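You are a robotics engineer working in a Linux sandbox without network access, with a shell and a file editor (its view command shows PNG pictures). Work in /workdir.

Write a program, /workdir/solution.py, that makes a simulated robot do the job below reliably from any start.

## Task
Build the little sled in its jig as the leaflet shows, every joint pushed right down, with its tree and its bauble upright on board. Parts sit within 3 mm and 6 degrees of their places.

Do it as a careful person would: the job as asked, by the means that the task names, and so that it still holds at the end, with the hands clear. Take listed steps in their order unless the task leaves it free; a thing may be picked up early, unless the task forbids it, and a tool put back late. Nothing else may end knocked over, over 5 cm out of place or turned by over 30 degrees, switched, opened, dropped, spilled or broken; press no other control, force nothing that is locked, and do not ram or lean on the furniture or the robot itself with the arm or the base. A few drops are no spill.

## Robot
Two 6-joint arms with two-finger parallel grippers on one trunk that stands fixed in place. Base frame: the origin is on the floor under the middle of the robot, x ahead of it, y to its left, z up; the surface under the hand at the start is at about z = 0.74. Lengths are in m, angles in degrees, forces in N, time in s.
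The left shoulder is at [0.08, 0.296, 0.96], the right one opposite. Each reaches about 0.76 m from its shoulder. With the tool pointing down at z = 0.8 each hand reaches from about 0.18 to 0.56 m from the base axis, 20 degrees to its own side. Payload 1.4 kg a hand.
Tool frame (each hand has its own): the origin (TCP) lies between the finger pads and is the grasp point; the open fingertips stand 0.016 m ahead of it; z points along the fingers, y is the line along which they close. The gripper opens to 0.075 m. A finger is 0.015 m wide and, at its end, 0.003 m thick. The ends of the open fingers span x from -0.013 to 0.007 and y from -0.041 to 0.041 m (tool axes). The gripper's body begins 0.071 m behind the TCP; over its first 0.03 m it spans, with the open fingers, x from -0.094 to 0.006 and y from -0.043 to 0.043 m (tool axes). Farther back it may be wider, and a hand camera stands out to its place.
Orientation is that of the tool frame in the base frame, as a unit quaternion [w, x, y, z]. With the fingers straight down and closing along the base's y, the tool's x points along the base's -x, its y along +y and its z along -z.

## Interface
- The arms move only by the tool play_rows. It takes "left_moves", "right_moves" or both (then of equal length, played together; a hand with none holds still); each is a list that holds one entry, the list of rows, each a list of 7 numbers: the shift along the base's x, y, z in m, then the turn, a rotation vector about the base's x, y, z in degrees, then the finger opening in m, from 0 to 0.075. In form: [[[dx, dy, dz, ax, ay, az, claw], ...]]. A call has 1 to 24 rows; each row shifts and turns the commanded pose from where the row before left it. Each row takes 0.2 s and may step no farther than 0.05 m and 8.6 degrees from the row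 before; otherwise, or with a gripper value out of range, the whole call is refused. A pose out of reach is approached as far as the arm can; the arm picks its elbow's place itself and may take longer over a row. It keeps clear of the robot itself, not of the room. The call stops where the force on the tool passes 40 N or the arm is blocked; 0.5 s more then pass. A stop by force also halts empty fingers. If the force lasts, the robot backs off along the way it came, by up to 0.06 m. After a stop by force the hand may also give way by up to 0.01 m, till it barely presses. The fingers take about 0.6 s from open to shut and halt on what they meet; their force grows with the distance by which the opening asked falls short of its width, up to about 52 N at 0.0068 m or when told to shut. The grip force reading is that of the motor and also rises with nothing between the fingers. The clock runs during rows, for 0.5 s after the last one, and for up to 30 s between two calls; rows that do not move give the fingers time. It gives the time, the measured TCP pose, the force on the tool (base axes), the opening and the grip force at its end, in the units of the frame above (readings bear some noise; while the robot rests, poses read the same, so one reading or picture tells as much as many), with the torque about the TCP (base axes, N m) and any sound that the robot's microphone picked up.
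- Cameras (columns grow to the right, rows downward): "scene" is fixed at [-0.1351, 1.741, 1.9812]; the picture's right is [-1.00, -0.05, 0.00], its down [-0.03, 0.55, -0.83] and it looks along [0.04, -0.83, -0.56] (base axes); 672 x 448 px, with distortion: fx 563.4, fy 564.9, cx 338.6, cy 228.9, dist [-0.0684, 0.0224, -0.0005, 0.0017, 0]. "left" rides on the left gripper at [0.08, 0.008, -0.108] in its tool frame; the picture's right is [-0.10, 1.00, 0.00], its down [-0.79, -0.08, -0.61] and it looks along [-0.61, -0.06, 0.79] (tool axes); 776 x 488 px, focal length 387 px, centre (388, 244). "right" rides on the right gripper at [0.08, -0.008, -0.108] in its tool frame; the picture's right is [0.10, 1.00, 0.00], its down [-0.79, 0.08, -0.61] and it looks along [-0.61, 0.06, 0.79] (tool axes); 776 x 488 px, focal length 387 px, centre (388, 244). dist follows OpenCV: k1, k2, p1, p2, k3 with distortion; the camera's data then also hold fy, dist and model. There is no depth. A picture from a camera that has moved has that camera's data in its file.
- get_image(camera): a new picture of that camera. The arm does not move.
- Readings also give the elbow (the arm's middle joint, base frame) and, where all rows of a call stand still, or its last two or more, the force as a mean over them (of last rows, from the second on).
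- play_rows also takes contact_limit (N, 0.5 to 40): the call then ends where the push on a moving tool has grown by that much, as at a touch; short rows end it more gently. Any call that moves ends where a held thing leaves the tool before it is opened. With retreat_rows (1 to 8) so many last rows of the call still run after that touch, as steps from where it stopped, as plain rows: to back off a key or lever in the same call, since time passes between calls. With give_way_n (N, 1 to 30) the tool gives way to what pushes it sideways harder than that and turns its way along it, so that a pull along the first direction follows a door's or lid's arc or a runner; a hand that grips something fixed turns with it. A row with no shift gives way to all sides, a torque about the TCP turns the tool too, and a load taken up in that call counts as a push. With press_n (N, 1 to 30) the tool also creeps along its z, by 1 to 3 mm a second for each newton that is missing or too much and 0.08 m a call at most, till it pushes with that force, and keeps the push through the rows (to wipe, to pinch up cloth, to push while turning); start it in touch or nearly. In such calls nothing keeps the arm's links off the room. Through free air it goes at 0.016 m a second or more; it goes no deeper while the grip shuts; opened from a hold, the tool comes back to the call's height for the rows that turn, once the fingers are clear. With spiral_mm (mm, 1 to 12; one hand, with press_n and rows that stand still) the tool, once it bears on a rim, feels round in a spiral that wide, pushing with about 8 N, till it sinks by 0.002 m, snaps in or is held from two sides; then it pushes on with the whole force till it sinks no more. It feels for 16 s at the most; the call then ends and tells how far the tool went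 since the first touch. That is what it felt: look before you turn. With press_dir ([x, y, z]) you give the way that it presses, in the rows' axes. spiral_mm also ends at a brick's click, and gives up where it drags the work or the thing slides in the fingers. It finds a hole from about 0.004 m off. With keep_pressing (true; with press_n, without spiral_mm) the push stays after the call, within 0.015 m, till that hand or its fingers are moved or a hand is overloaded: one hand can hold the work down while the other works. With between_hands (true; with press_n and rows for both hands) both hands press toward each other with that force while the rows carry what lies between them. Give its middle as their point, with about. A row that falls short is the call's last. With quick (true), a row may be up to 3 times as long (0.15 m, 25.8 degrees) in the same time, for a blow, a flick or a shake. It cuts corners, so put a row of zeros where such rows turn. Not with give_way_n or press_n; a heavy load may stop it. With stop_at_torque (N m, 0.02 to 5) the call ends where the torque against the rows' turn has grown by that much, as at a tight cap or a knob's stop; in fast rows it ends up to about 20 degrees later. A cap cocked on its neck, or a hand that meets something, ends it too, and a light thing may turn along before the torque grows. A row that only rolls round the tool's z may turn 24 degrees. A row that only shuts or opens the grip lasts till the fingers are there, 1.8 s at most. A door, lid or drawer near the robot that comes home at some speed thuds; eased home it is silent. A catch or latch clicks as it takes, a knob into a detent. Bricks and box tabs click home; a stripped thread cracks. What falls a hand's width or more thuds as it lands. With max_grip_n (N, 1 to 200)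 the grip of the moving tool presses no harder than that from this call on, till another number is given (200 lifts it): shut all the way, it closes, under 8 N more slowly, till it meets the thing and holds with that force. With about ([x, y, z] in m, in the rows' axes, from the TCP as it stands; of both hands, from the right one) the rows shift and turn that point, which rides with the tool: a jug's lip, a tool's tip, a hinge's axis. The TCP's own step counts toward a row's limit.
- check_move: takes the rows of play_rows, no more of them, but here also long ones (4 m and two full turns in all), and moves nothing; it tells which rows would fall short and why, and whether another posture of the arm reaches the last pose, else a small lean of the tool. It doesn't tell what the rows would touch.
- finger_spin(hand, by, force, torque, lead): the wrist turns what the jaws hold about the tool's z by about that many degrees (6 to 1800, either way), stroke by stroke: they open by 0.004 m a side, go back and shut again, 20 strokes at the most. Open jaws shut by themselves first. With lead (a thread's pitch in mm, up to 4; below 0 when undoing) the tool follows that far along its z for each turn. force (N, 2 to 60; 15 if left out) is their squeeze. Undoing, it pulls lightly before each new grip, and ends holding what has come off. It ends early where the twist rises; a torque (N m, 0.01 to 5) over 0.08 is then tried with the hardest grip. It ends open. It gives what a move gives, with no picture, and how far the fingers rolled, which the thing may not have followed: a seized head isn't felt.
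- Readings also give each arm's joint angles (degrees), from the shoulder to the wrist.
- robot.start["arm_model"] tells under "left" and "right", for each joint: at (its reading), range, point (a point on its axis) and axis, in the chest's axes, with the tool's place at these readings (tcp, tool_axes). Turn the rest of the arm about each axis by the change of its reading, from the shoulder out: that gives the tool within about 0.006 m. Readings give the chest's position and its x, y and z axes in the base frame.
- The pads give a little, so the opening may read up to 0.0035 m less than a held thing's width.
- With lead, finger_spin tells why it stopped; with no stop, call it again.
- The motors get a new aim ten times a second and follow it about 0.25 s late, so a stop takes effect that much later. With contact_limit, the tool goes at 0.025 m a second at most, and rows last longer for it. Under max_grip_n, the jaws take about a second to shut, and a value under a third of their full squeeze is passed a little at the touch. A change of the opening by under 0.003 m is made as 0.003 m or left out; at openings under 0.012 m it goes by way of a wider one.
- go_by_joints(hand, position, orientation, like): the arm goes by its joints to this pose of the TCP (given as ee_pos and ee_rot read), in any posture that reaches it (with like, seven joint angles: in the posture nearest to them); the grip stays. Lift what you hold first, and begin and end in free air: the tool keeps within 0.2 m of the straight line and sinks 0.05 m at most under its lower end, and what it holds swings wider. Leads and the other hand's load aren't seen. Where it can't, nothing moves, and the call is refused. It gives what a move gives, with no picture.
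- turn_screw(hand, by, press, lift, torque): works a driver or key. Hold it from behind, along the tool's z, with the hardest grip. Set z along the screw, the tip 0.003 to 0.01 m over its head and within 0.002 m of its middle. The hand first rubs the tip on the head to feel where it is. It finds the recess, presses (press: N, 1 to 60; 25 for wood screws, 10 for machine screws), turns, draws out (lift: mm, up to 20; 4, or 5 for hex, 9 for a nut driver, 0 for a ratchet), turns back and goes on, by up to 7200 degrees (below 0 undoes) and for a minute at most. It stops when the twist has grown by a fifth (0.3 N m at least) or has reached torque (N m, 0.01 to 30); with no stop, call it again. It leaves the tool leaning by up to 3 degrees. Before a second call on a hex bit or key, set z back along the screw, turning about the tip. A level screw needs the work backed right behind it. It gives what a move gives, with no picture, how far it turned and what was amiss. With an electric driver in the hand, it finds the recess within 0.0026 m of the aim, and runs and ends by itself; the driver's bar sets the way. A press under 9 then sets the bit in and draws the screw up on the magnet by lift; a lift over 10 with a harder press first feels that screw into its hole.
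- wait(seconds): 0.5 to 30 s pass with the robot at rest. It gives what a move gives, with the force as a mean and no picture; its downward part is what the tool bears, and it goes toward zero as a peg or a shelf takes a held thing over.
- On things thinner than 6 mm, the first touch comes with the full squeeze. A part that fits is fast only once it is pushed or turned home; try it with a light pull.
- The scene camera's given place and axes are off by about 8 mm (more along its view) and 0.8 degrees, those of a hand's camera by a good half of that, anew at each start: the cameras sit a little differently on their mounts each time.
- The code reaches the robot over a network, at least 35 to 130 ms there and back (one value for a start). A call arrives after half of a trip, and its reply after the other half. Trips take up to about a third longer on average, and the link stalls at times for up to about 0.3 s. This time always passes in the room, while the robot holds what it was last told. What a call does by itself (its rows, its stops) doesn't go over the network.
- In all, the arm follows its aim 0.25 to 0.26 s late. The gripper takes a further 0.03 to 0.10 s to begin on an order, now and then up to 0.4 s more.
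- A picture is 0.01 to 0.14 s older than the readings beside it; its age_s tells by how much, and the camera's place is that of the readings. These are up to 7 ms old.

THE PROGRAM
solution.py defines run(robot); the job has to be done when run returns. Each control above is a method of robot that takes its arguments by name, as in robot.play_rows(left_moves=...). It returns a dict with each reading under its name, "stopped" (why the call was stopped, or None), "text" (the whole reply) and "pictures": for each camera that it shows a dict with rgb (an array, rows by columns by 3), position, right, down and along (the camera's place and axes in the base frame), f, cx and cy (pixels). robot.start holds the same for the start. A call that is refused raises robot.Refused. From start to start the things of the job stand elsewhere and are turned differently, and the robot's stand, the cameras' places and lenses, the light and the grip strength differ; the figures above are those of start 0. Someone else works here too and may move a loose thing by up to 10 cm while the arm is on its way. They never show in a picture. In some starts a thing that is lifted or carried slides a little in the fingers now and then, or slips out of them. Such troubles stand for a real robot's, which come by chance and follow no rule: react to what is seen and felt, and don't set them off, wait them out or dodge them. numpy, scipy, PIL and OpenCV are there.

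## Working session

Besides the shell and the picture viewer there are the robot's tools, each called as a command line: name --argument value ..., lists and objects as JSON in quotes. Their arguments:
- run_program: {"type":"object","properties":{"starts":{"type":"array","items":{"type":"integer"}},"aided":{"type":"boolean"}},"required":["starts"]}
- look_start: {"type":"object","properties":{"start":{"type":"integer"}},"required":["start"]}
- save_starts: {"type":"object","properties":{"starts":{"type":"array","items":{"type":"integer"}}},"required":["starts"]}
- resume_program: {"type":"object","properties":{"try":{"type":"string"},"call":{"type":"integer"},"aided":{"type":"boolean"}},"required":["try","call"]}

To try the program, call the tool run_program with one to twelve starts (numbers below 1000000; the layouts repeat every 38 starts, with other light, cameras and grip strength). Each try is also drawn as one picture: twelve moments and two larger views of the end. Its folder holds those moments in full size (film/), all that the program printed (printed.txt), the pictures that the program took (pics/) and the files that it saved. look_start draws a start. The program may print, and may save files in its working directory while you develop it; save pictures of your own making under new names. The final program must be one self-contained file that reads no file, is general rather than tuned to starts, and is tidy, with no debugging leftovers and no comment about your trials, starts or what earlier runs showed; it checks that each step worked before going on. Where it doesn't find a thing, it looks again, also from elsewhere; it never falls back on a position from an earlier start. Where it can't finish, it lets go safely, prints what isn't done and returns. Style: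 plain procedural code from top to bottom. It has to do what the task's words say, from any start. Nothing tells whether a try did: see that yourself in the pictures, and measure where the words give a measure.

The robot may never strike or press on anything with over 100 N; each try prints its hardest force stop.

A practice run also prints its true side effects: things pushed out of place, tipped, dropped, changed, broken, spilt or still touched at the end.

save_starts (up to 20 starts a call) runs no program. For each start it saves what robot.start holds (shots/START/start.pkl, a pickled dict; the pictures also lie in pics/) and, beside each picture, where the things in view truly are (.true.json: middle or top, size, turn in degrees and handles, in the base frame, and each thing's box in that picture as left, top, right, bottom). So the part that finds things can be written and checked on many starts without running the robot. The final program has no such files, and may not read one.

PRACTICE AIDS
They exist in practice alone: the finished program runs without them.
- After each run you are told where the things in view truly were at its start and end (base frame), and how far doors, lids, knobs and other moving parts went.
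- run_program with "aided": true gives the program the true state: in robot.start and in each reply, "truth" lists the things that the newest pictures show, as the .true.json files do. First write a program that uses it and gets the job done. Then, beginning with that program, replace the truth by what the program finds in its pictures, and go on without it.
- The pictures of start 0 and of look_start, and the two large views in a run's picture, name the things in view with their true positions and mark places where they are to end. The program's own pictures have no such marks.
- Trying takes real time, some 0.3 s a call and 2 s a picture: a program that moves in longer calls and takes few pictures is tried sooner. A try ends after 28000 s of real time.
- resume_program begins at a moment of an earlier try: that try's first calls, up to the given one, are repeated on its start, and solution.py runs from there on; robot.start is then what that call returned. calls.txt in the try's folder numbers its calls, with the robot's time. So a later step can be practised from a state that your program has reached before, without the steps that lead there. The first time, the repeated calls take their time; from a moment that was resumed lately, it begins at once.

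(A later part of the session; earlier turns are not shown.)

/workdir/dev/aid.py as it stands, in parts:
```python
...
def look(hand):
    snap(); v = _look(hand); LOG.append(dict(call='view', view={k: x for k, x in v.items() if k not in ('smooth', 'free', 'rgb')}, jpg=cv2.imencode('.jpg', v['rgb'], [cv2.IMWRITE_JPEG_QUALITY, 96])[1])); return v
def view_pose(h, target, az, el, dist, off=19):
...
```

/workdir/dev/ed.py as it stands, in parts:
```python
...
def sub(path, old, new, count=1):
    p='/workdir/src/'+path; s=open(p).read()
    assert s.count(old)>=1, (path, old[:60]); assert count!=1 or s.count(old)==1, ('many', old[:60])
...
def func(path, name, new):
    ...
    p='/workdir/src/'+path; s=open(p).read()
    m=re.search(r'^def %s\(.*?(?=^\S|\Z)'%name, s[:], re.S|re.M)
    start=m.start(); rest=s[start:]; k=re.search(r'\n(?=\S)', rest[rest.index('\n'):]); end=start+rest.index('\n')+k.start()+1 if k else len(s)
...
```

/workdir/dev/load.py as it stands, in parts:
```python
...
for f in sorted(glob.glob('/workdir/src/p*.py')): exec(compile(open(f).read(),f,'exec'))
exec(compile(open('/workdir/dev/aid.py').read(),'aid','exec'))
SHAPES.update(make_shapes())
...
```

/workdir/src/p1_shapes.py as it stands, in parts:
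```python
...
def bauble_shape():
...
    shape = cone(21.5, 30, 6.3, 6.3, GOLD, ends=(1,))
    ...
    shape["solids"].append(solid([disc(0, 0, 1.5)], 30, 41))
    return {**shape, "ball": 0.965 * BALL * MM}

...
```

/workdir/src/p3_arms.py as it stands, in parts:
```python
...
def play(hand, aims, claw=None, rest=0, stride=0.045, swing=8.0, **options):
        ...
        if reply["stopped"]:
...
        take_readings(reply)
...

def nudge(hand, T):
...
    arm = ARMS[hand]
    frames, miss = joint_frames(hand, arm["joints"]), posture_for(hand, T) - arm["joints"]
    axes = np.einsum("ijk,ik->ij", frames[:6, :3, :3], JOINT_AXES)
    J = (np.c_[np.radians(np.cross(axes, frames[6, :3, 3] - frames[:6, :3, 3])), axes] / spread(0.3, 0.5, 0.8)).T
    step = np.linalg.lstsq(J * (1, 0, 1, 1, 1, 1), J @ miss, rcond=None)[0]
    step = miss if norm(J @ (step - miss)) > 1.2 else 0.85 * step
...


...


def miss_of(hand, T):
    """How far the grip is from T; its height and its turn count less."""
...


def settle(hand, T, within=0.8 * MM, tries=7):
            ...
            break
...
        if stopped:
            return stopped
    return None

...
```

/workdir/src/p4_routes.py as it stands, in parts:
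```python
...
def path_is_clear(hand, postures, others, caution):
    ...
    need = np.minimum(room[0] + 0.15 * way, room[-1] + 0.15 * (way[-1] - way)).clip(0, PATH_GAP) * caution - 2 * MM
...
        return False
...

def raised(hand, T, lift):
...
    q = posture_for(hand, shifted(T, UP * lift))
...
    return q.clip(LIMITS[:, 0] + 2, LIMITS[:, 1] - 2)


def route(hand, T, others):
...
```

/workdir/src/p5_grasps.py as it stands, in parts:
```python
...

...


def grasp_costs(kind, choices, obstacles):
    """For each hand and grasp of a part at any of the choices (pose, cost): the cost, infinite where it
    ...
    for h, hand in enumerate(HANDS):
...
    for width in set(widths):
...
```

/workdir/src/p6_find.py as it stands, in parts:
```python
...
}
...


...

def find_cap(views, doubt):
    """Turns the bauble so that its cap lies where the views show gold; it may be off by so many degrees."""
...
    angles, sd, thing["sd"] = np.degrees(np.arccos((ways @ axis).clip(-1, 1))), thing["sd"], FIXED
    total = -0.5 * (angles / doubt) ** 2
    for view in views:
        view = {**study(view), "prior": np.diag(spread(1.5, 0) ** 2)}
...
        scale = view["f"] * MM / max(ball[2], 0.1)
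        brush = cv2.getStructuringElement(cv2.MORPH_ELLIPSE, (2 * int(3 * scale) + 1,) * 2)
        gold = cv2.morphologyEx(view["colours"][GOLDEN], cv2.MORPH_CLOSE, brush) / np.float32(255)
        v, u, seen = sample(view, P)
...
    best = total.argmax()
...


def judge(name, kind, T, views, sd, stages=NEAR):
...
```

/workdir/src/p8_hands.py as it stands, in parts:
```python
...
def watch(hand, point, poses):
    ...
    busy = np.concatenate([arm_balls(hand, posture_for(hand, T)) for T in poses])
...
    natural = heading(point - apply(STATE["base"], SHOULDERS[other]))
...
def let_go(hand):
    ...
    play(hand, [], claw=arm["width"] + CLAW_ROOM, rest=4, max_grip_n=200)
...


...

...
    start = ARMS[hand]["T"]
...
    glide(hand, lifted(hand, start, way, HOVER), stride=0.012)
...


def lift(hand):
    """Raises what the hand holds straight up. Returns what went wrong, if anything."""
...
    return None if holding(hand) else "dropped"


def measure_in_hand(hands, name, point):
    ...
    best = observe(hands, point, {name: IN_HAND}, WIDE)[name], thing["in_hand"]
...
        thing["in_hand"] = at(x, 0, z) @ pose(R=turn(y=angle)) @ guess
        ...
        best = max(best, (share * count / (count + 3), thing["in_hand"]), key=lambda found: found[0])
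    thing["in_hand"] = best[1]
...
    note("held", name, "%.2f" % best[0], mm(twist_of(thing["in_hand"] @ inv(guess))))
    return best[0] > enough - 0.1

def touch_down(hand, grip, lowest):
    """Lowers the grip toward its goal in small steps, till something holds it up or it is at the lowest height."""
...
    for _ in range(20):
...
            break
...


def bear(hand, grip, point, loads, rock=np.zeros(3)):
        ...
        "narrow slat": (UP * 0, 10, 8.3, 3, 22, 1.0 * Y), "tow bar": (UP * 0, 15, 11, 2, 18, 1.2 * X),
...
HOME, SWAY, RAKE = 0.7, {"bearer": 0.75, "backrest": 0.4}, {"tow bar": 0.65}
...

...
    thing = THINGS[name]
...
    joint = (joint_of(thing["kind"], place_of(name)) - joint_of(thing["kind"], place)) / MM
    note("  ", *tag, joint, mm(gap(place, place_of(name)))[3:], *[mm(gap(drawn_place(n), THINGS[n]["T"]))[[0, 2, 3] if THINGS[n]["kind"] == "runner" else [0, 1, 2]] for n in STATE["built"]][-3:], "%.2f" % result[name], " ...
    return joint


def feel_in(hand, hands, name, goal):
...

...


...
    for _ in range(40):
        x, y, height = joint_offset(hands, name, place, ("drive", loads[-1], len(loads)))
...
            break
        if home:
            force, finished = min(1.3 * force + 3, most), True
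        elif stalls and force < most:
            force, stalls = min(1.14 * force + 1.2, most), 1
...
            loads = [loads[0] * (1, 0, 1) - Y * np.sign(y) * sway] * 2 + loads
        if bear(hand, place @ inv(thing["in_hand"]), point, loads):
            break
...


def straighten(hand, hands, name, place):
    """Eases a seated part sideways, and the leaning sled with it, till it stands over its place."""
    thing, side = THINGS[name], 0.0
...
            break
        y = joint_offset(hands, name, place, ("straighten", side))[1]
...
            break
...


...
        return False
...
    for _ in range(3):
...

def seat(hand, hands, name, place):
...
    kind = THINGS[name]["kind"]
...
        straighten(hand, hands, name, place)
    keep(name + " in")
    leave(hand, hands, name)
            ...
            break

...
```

```bash
cd /workdir && rm -f dev/caps2.pkl.bak && cp -r src src_v11 && cat dev/ed.py && cat > /tmp/ed1.py <<'E'
exec(open('/workdir/dev/ed.py').read())
P1,P3,P4,P5,P6,P8,P9=('/workdir/src/'+n for n in('p1_shapes.py','p3_arms.py','p4_routes.py','p5_grasps.py','p6_find.py','p8_hands.py','p9_job.py'))
def rep(f,a,b):
    s=open(f).read(); assert s.count(a)==1,(f,a,s.count(a)); open(f,'w').write(s.replace(a,b))
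def fn(f,name,src):
    import re
    s=open(f).read(); m=re.search(r'^def %s\(.*?(?=^\S|\Z)'%name,s,re.S|re.M); assert m,name
    tail='\n\n\n' if m.end()<len(s) else '\n'
    open(f,'w').write(s[:m.start()]+src.strip('\n')+tail+s[m.end():])
E
cat > /tmp/a.py <<'E'
exec(open('/tmp/ed1.py').read())
# ---- bauble
rep(P1,'''    """The origin is the middle of the ball; the ball's outline depends on the view and is added later."""''',
'''    """The origin is the middle of the ball. Its outline depends on the view and is added later; the rim
    mirrors the room, so the ball looks a little smaller than it is."""''')
rep(P1,'"ball": BALL * MM}','"ball": 0.965 * BALL * MM}')
fn(P6,'find_cap','''
def find_cap(views, doubt):
    """Turns the bauble so that its cap lies where the views show gold; it may be off by so many degrees."""
    thing, T, ways = THINGS["bauble"], place_of("bauble"), unit(np.random.default_rng(0).normal(size=(100000, 3)))
    (axis, centre), ways = T[:3, 2:].T, ways[ways[:, 2] > -0.6]
    angles, sd, thing["sd"] = np.degrees(np.arccos((ways @ axis).clip(-1, 1))), thing["sd"], FIXED
    total = -0.5 * (angles / doubt) ** 2
    for view in views:
        view = {**study(view), "prior": np.diag(spread(1.5, 0) ** 2)}
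        fit([view], ["bauble"] * (view["hand"] != thing["hand"]))
        ball, P = (apply(inv(camera_of(view)), points) for points in (centre, centre + ways * CAP_REACH[:, None, None]))
        scale = view["f"] * MM / max(ball[2], 0.1)
        brush = cv2.getStructuringElement(cv2.MORPH_ELLIPSE, (2 * int(3 * scale) + 1,) * 2)
        gold = cv2.morphologyEx(view["colours"][GOLDEN], cv2.MORPH_CLOSE, brush) / np.float32(255)
        v, u, seen = sample(view, P)
        seen &= (((P - ball) * P).sum(-1) < 0) | (norm(np.cross(ball, unit(P))) > BALL * MM)
        likely = 100 * (cv2.GaussianBlur(gold, (0, 0), 5 * scale)[v, u] - 0.1) * seen
        total += (likely - (np.arange(-2, 3)[:, None] * 0.9) ** 2 / 2).max(0)
    best = total.argmax()
    T = pose(centre, turn(*unit(np.cross(axis, ways[best])) * angles[best]) @ T[:3, :3])
    thing.update({"in_hand": inv(ARMS[thing["hand"]]["T"]) @ T} if thing["hand"] else {"T": T}, sd=sd)
''')
rep(P6,'FAIR = 0.72\n','FAIR, CAP_REACH = 0.72, np.arange(23, 28) * MM\n')
# ---- arms
rep(P3,'''arm["aim"], arm["adrift"] = read_pose(hand, reply), False''','''arm["aim"], arm["adrift"] = read_pose(hand, reply), True''')
fn(P3,'nudge','''
def nudge(hand, T):
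    """Moves the command by what the grip still lacks of T, without letting it run far ahead of a hand that is
    held up. The shoulder moves in jerks, so it is left alone where the other joints can make up for it."""
    arm = ARMS[hand]
    frames, miss = joint_frames(hand, arm["joints"]), posture_for(hand, T) - arm["joints"]
    axes = np.einsum("ijk,ik->ij", frames[:6, :3, :3], JOINT_AXES)
    J = (np.c_[np.radians(np.cross(axes, frames[6, :3, 3] - frames[:6, :3, 3])), axes] / spread(0.3, 0.5, 0.8)).T
    step = np.linalg.lstsq(J * (1, 0, 1, 1, 1, 1), J @ miss, rcond=None)[0]
    step = miss if norm(J @ (step - miss)) > 1.2 else 0.85 * step
    lead = joints_for(hand, arm["aim"])[0] - arm["joints"]
    lead *= min(0.014 / max(norm(gap(frames[-1], arm["aim"])[:3]), 1e-6), 1)
    return play(hand, [joint_frames(hand, arm["joints"] + lead + step)[-1]], rest=1, stride=0.015)


def wander(hand, T):
    """By how much the grip's height strays from move to move at T: the straighter the arm, the more."""
    return MM / np.sin(np.radians(np.clip(rough_joints(hand, T)[0][2] + 76, 18, 90)))
''')
fn(P3,'miss_of','''
def miss_of(hand, T):
    """How far the grip is from T; its height and its turn count less."""
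    return norm(gap(ARMS[hand]["T"], T) * (1, 1, 0.6 * MM / wander(hand, T), 0.5 * MM, 0.5 * MM, 0.5 * MM))
''')
rep(P3,'''        stopped = nudge(hand, T)
        if stopped:
            return stopped
    return None''','''        chance = 2 * (wander(hand, T) - MM)
        stopped = nudge(hand, shifted(T, 0.6 * UP * np.clip(ARMS[hand]["T"][2, 3] - T[2, 3], -chance, chance)))
        if stopped:
            return stopped
    return None''')
# ---- routes
rep(P4,'''    if (room < need).any():''','''    if (room < np.minimum(need, room[0] - 2 * MM + 0.05 * way)).any():''')
fn(P4,'raised','''
def raised(hand, T, lift):
    """The posture for T lifted by so much. Where that is out of reach, the hand falls short or the wrist gives way."""
    q = posture_for(hand, shifted(T, UP * lift))
    q += max(LIMITS[2, 0] + 5 - q[2], 0) * np.array([0, -0.49, 1, -0.51, 0, 0])
    return q.clip(LIMITS[:, 0] + 2, LIMITS[:, 1] - 2)
''')
# ---- planner
rep(P5,'''def grasp_costs(kind, choices, obstacles):''','''def posture_costs(hand, grips):
    """The cost of working at each of the grips: it grows near the joints' limits and with the arm's stretch."""
    q, margin = rough_joints(hand, grips)
    margin = np.minimum(margin, rough_joints(hand, grips + pose(UP * 0.025) - pose())[1])
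    return np.where(margin > 2.5, 8 / margin.clip(1) + ((-36 - q[:, 2]).clip(0) / 10) ** 2, np.inf)


def grasp_costs(kind, choices, obstacles):''')
rep(P5,'''        above = G[k] + pose(UP * 0.025) - pose()
        margin = np.minimum(rough_joints(hand, G[k])[1], rough_joints(hand, above)[1])
        costs[h][k] = np.where(margin > 2.5, 8 / margin.clip(1), np.inf) + (lean[k] / 32) ** 2 + (slope[k] / 15) ** 2''',
'''        costs[h][k] = posture_costs(hand, G[k]) + (lean[k] / 32) ** 2 + (slope[k] / 15) ** 2''')
# ---- hands
fn(P8,'lift','''
def rise(hand, way):
    """Draws the hand out along a way, or else as its reach allows."""
    start = ARMS[hand]["T"]
    nudge(hand, lifted(hand, start, way, 0.007))
    glide(hand, lifted(hand, start, way, HOVER), stride=0.012)
    if ARMS[hand]["T"][2, 3] - start[2, 3] < 0.015:
        play(hand, [joint_frames(hand, raised(hand, start, HOVER))[-1]], stride=0.012)


def lift(hand):
    """Raises what the hand holds straight up. Returns what went wrong, if anything."""
    rise(hand, UP)
    return None if holding(hand) else "dropped"
''')
rep(P8,'''    start, way = arm["T"], way_out(arm["T"])
    nudge(hand, lifted(hand, start, way, 0.006))
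    glide(hand, lifted(hand, start, way, HOVER), stride=0.012)
''','''    rise(hand, way_out(arm["T"]))
''')
rep(P8,'''    for angle, x, z in product((0, -12, 12, -26, 26), (0, -8, 8), (0, 8)) if best[0] < enough else ():''',
'''    angles = (0,) if name == "bauble" else (0, -12, 12, -26, 26)
    for angle, x, z in product(angles, (0, -8, 8), (0, 8)) if best[0] < enough else ():''')
rep(P8,'''    thing["in_hand"] = best[1]
''','''    thing["in_hand"] = best[1]
    if name == "bauble":
        find_cap(STATE["latest"], 6)
''')
rep(P8,'mm(twist_of(best[1] @ inv(guess))))','mm(twist_of(thing["in_hand"] @ inv(guess))))')
fn(P8,'touch_down','''
def touch_down(hand, grip, lowest):
    """Lowers the grip toward its goal in small steps, till something holds it up or it is at the lowest height."""
    heights = [np.inf] * 3
    for _ in range(20):
        heights.append(ARMS[hand]["T"][2, 3] - grip[2, 3])
        if heights[-1] < lowest + MM or heights[-4] - heights[-1] < 1.5 * MM \\
                or nudge(hand, shifted(grip, UP * max(heights[-1] - 2.5 * MM, lowest))):
            break
    note("down", mm(gap(grip, ARMS[hand]["T"])), len(heights) - 4)
''')
rep(P8,'''"tree": (UP * 0, 11, 9.8, 4, 20, 1.5 * Y), "bauble": (UP * 0, 6, 4, 1.5, 1.5, 0 * Y)}''','''"tree": (UP * 0, 11, 9.8, 4, 20, 1.5 * Y)}''')
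fn(P8,'drive_home','''
def off_runners(kind, place, y, height):
    """How far (mm) a part that is y off its place stands beside where it should: one that straddles the
    runners follows their lean till it is in their notches."""
    return y - (apply(drift_of(kind, place), place[:3, 3]) - place[:3, 3])[1] / MM * (kind in SWAY and height > 7.5)


def drive_home(hand, hands, name, place, ahead, short):
    """Pushes the held part down its joints till it is so much (mm) short of home, and so much ahead of its
    place while that is still free. A snug joint makes the sled lean, so where the part stalls the push grows
    and sways it; the push on the tow bar is raked, or the sled would tip. Returns whether it got there."""
    thing, force, stalls, last, finished, along = THINGS[name], 2.0, 0, np.inf, short > 0, 0
    kind, loads = thing["kind"], [np.zeros(3)]
    most, point = FITS[kind][4], joint_of(kind, place)
    for _ in range(40):
        x, y, height = joint_offset(hands, name, place, ("drive", loads[-1], len(loads)))
        y, stalls, last = off_runners(kind, place, y, height), (0 if last - height > 1 else stalls + 1), height
        home, beside = height < short + HOME and (abs(y) < 1.3 or kind != "bearer"), kind in SWAY and height > 7.5 and abs(y) > 1.1
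        if home and finished or force == most and stalls > 3 + 3 * beside or not holding(hand):
            break
        if home:
            force, finished = min(1.3 * force + 3, most), True
        elif stalls and force < most:
            force, stalls = min(1.14 * force + 1.2, most), 1
        wish = (-ahead - x) / max(height - 10, 4) if height > 9 else 0.05 - 0.1 * x
        along = RAKE[kind] * min(force / 5, 1) if kind in RAKE else 0.35 * along + 0.65 * np.clip(wish, -0.3, 0.4)
        across = np.clip(-y / max(height - 11, 3), -0.7, 0.7) if beside else np.clip(-0.12 * y, -0.35, 0.35) * min(1, 6 / force)
        loads = [force * np.array([along, across, -1])]
        if beside and height < 11.5:
            loads = [np.array([0, -np.sign(y) * min(0.8 * force, 15), -0.4 * force])] * 2 + [loads[0] * (1, 0.3, 1)]
        elif stalls and force > 4 and not (home or beside) and kind in SWAY:
            sway = min(SWAY[kind] * force, 10) * min(0.4 + 0.3 * abs(y), 1)
            loads = [loads[0] * (1, 0, 1) - Y * np.sign(y) * sway] * 2 + loads
        if bear(hand, place @ inv(thing["in_hand"]), point, loads):
            break
    return height < short + 2 * HOME
''')
fn(P8,'straighten','''
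def straighten(hand, hands, name, place):
    """Eases a seated part sideways, and the leaning sled with it, till it stands over its place."""
    thing, side = THINGS[name], 0.0
    most = 11 if thing["kind"] == "bearer" or "slat" in thing["kind"] else 6
    for _ in range(11):
        load = np.array([0, side, -max(2, 1.1 * abs(side))])
        if bear(hand, place @ inv(thing["in_hand"]), joint_of(thing["kind"], place), [load]):
            break
        y = joint_offset(hands, name, place, ("straighten", side))[1]
        if abs(y) < 0.7 + 0.06 * abs(side) or abs(side) == most or not holding(hand):
            break
        side = np.clip(side - np.sign(y) * (min(0.3 + 0.3 * abs(y), 1) + 0.15 * abs(side) * (side * y < 0)), -most, most)


def poke_home(name, place):
    """Rights the backrest and presses it home with shut fingertips on its crest, where a leaning hand gets
    though it can't pinch. Returns whether it got home."""
    thing, crest, tip, others = THINGS[name], UP * 0.08, np.array([4, 0, 16]) * MM, [n for n in THINGS if n != name]
    leans = np.arange(0, 56, 5).repeat(7)
    hands_at = np.array([pose(R=turn(z=yaw) @ turn(y=-lean) @ DOWNWARD) @ pose(-tip) for lean, yaw in zip(leans, [*range(-45, 46, 15)] * 12)])
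    ends = [pose(apply(T, crest)) @ hands_at for T in (thing["T"], shifted(place, UP * 0.01))]
    room = np.min([clearance(moved_balls(grips, gripper_balls(0)), others) for grips in ends], 0)
    costs = np.array([sum(posture_costs(hand, grips) for grips in ends) + (leans / 25) ** 2 + 99 * (room < 0.012) for hand in HANDS])
    h, k = np.unravel_index(costs.argmin(), costs.shape)
    hand, over = HANDS[h], lambda height: pose(apply(thing["T"], crest) + UP * height) @ hands_at[k]
    set_fingers(hand, 0)
    note(name, "poke", hand, leans[k], float(costs.min()))
    if costs.min() > 50 or not travel(hand, over(0.03)):
        return False
    hands, arm = watch(hand, joint_of("backrest", place), [over(0), over(HOVER)]), ARMS[hand]
    for _ in range(3):
        observe(hands, joint_of("backrest", place), {name: spread(1.5, 2)}, WIDE[1:])
        settle(hand, over(2 * MM + 2.5 * wander(hand, over(0))))
    touch_down(hand, over(0), -2 * MM)
    side, force, stalls, last, finished = np.zeros(2), 2.5, 0, np.inf, False
    for _ in range(45):
        x, y, height = joint_offset(hands, name, place, ("poke", np.r_[side, force]), hand)
        top, touch = apply(thing["T"], crest), apply(arm["T"], tip)
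        miss = np.array([(apply(place, crest) - top)[0] / MM, -off_runners("backrest", place, y, height)])
        stalls, last, home = (0 if last - height > 1 else stalls + 1), height, height < HOME and abs(miss[0]) < 3
        if home and finished or force == 28 and stalls > 3 or norm((touch - top) * (1, 0.5, 1)) > 7 * MM:
            break
        if home:
            force, finished = min(1.3 * force + 3, 28), True
        elif stalls and force < (28 if abs(miss[0]) < 4 else 7):
            force, stalls = min(1.14 * force + 1.2, 28), 1
        side = (0.8 * side + (0.06 + 0.012 * force) * miss.clip(-4, 4) * (1, 2)).clip(-0.3 * force, 0.3 * force)
        point = touch + np.r_[miss.clip(-3, 3), 0] * MM
        if bear(hand, pose(point) @ hands_at[k], point, [np.r_[side, -force]]):
            break
    relax(hand)
    rise(hand, UP)
    return home
''')
fn(P8,'joint_offset','''
def joint_offset(hands, name, place, tag=(), pushing=None):
    """Measures how far (mm) the joints of a part that is held, or else only pushed, stand from their place."""
    thing = THINGS[name]
    doubt = spread(1.5, 2.5) if pushing else IN_HAND / 3
    result = observe(hands, joint_of(thing["kind"], place), {name: doubt}, WIDE[1:] if pushing else NEAR, pushing or thing["hand"])
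    joint = (joint_of(thing["kind"], place_of(name)) - joint_of(thing["kind"], place)) / MM
    note("  ", *tag, joint, mm(gap(place, place_of(name)))[3:], *[mm(gap(drawn_place(n), THINGS[n]["T"]))[[0, 2, 3] if THINGS[n]["kind"] == "runner" else [0, 1, 2]] for n in STATE["built"]][-3:], "%.2f" % result[name], "ADRIFT" * ARMS[pushing or thing["hand"]]["adrift"], *([(apply(ARMS[pushing]["T"], (0.004, 0, 0.016)) - apply(thing["T"], UP * 0.08)) / MM] if pushing else []))
    return joint
''')
fn(P8,'seat','''
def seat(hand, hands, name, place):
    """Drives the held part home, straightens the sled and lets go. A backrest that has to be held aslant
    goes in half way, and is then pressed home from above."""
    kind = THINGS[name]["kind"]
    aslant = kind == "backrest" and place[2, 2] < 0.999
    home = drive_home(hand, hands, name, place, 1.4 * (kind == "bearer" and len(STATE["built"]) == 2), 10 * aslant)
    if kind != "runner" and not aslant:
        straighten(hand, hands, name, place)
    keep(name + " in")
    leave(hand, hands, name)
    for _ in range(2 * (kind == "backrest" and (aslant or not home))):
        if poke_home(name, dict(STEPS)[kind]):
            break
''')
rep(P8,'''    observe(hands, apply(seen, middle_of(THINGS[name]["kind"])), {name: spread(2, 2)})''','''    observe(hands, apply(seen, middle_of(THINGS[name]["kind"])), {name: spread(2, 3)}, WIDE[1:])''')
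rep(P8,'''    busy[:, 3] += 0.015 + 0.035 * (THINGS[ARMS[hand]["holds"]]["kind"] in SWAY)''','''    busy[:, 3] += 0.015 + 0.035 * (ARMS[hand]["holds"] is None or THINGS[ARMS[hand]["holds"]]["kind"] in SWAY)''')
fn(P8,'put','''
def put(name, move, goal_now):
    """Carries the held thing over its place, measures it there and sets it in. Returns what went wrong, if anything."""
    hand, thing = move["hand"], THINGS[name]
    jointed = move["final"] and thing["kind"] in FITS
    entry = (FITS[thing["kind"]][1] if jointed else 2) * MM
    grip = lambda height: lifted(hand, goal_now() @ inv(thing["in_hand"]), UP, height)
    if not travel(hand, grip(entry + 0.025)):
        return "no way"
    point = apply(goal_now(), middle_of(thing["kind"]))
    hands = watch(hand, point, [grip(0), grip(HOVER)])
    if not holding(hand):
        return "dropped"
    if not (measure_in_hand(hands, name, point) and has_room(hand, grip(0))) and move["final"]:
        return "badly held"
    entry += MM + 2 * wander(hand, grip(0))
    for i in range(4):
        settle(hand, grip(entry))
        share = observe(hands, point, {name: IN_HAND / (2 + i)})[name]
        miss = gap(shifted(goal_now(), UP * entry), place_of(name))
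        note("over", name, "%.2f" % share, "miss", mm(miss))
        if not holding(hand):
            return "dropped"
        if norm(miss[:2]) < (0.7 + 0.2 * i) * MM * (1 if move["final"] else 4):
            break
    keep(name + " over")
    touch_down(hand, grip(0), (FITS[thing["kind"]][2] - 1.5 if jointed else 0 if name == "bauble" else -2) * MM)
    if not jointed:
        leave(hand, hands, name)
    elif feel_in(hand, hands, name, goal_now()):
        seat(hand, hands, name, move["to"])
    else:
        relax(hand)
        return lift(hand) or "not in"
    return None
''')
# ---- job
rep(P9,'2 - 0.7 * a) for a in (-4, -8, -12, -16)','3.5 - 0.35 * a) for a in (-5, -10, -15, -20)')
rep(P9,'''    place = STATE["built"].pop(name)
    move = plan_move(name, [(place, 0)], 0, True)
''','''    place = STATE["built"].pop(name)
    move = not (name == "backrest" and poke_home(name, place)) and plan_move(name, [(place, 0)], 0, True)
''')
rep(P9,'for tries_left in (2, 1, 0):','for tries_left in range(2 + 2 * closely, -1, -1):')
rep('/workdir/dev/aid.py',"cv2.imencode('.png', v['rgb'])[1]","cv2.imencode('.jpg', v['rgb'], [cv2.IMWRITE_JPEG_QUALITY, 96])[1]")
E
python3 /tmp/a.py && python3 build.py; grep -n 'FITS\[' src/*.py | cut -c1-140
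```

```text
import re
def sub(path, old, new, count=1):
    p='/workdir/src/'+path; s=open(p).read()
    assert s.count(old)>=1, (path, old[:60]); assert count!=1 or s.count(old)==1, ('many', old[:60])
    open(p,'w').write(s.replace(old,new))
def func(path, name, new):
    "replace a top-level function"
    p='/workdir/src/'+path; s=open(p).read()
    m=re.search(r'^def %s\(.*?(?=^\S|\Z)'%name, s[:], re.S|re.M)
    start=m.start(); rest=s[start:]; k=re.search(r'\n(?=\S)', rest[rest.index('\n'):]); end=start+rest.index('\n')+k.start()+1 if k else len(s)
    body=s[start:end]; tail=body[len(body.rstrip('\n')):]
    open(p,'w').write(s[:start]+(new.strip('\n')+tail if new.strip() else '')+s[end:])
2276 lines
undefined: ['keep', 'mm', 'note', 'note_truth']
unused: ['BLUE', 'between', 'build', 'clear_hands', 'set_up', 'survey']
src/p8_hands.py:236:    return apply(T, FITS[kind][0] * MM)
src/p8_hands.py:252:    _, _, found, feel, _, rock = FITS[thing["kind"]]
src/p8_hands.py:280:    most, point = FITS[kind][4], joint_of(kind, place)
src/p8_hands.py:392:    entry = (FITS[thing["kind"]][1] if jointed else 2) * MM
src/p8_hands.py:413:    touch_down(hand, grip(0), (FITS[thing["kind"]][2] - 1.5 if jointed else 0 if name == "bauble" else -2) * MM)
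```

```bash
cd /workdir && ls && ls src exp dev && wc -l src/* && cat build.py
```

```text
build.py
dev
exp
pics
runs
shots
solution.py
src
src_v10
src_v11
src_v8
src_v9
start0
tab.py
tab2.py
dev:
aid.py
ba.py
ba1.pkl
ba2.pkl
ba3.pkl
cache.py
caps.pkl
caps2.pkl
core0.py
ed.py
fr.py
fr2.py
fr3.py
jig0.npy
jig10.npy
jig13.npy
jig14.npy
jig19.npy
jig25.npy
jig3.npy
jig31.npy
jig34.npy
jig7.npy
kin.py
lay.py
lib0.py
load.py
m.py
n.py
pl.py
plan.py
plan1.py
shapes0.py
t1.py
t10.py
t11.py
t12.py
t13.py
t2.py
t20.py
t21.py
t22.py
t23.py
t24.py
t3.py
t30.py
t31.py
t32.py
t33.py
t34.py
t35.py
t36.py
t37.py
t4.py
t40.py
t41.py
t42.py
t43.py
t44.py
t45.py
t46.py
t5.py
t50.py
t51.py
t52.py
t53.py
t54.py
t6.py
t60.py
t61.py
t62.py
t63.py
t64.py
t65.py
t66.py
t67.py
t68.py
t7.py
t70.py
t71.py
t72.py
t73.py
t74.py
t75.py
t76.py
t77.py
t78.py
t79.py
t8.py
t80.py
t81.py
t9.py
two.sh
util.py
v.py
z.py

exp:
brace.py
e1.py
e10.py
e11.py
e12.py
e13.py
e14.py
e15.py
e16.py
e17.py
e18.py
e19.py
e2.py
e20.py
e21.py
e22.py
e23.py
e24.py
e25.py
e26.py
e27.py
e28.py
e29.py
e3.py
e4.py
e5.py
e6.py
e7.py
e8.py
e9.py
lib.py
old_nudge.py
press_old.py
res.py
sv.py

src:
p1_shapes.py
p2_vision.py
p3_arms.py
p4_routes.py
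p5_grasps.py
p6_find.py
p7_survey.py
p8_hands.py
p9_job.py
   317 src/p1_shapes.py
   251 src/p2_vision.py
   246 src/p3_arms.py
   158 src/p4_routes.py
   201 src/p5_grasps.py
   291 src/p6_find.py
   161 src/p7_survey.py
   433 src/p8_hands.py
   210 src/p9_job.py
  2268 total
import sys,glob
parts=sorted(glob.glob('/workdir/src/p*.py'))
s=''.join(open(p).read() if i==0 else '\n'+open(p).read() for i,p in enumerate(parts))
for extra in sys.argv[1:]: s+='\n'+open(extra).read()
open('/workdir/solution.py','w').write(s)
compile(s,'solution.py','exec'); print(len(s.splitlines()),'lines')

import dis,builtins,types
code=compile(s,'solution.py','exec'); used=set(); made=set(dir(builtins))
def walk(c,top):
    for i in dis.get_instructions(c):
        if i.opname in('LOAD_GLOBAL','LOAD_NAME'): used.add(i.argval)
        if i.opname in('STORE_NAME','STORE_GLOBAL'): made.add(i.argval)
    for k in c.co_consts:
        if isinstance(k,types.CodeType): walk(k,False)
walk(code,True)
print('undefined:',sorted(used-made)); print('unused:',sorted(made-used-set(dir(builtins))) if len(sys.argv)==1 else '')
```

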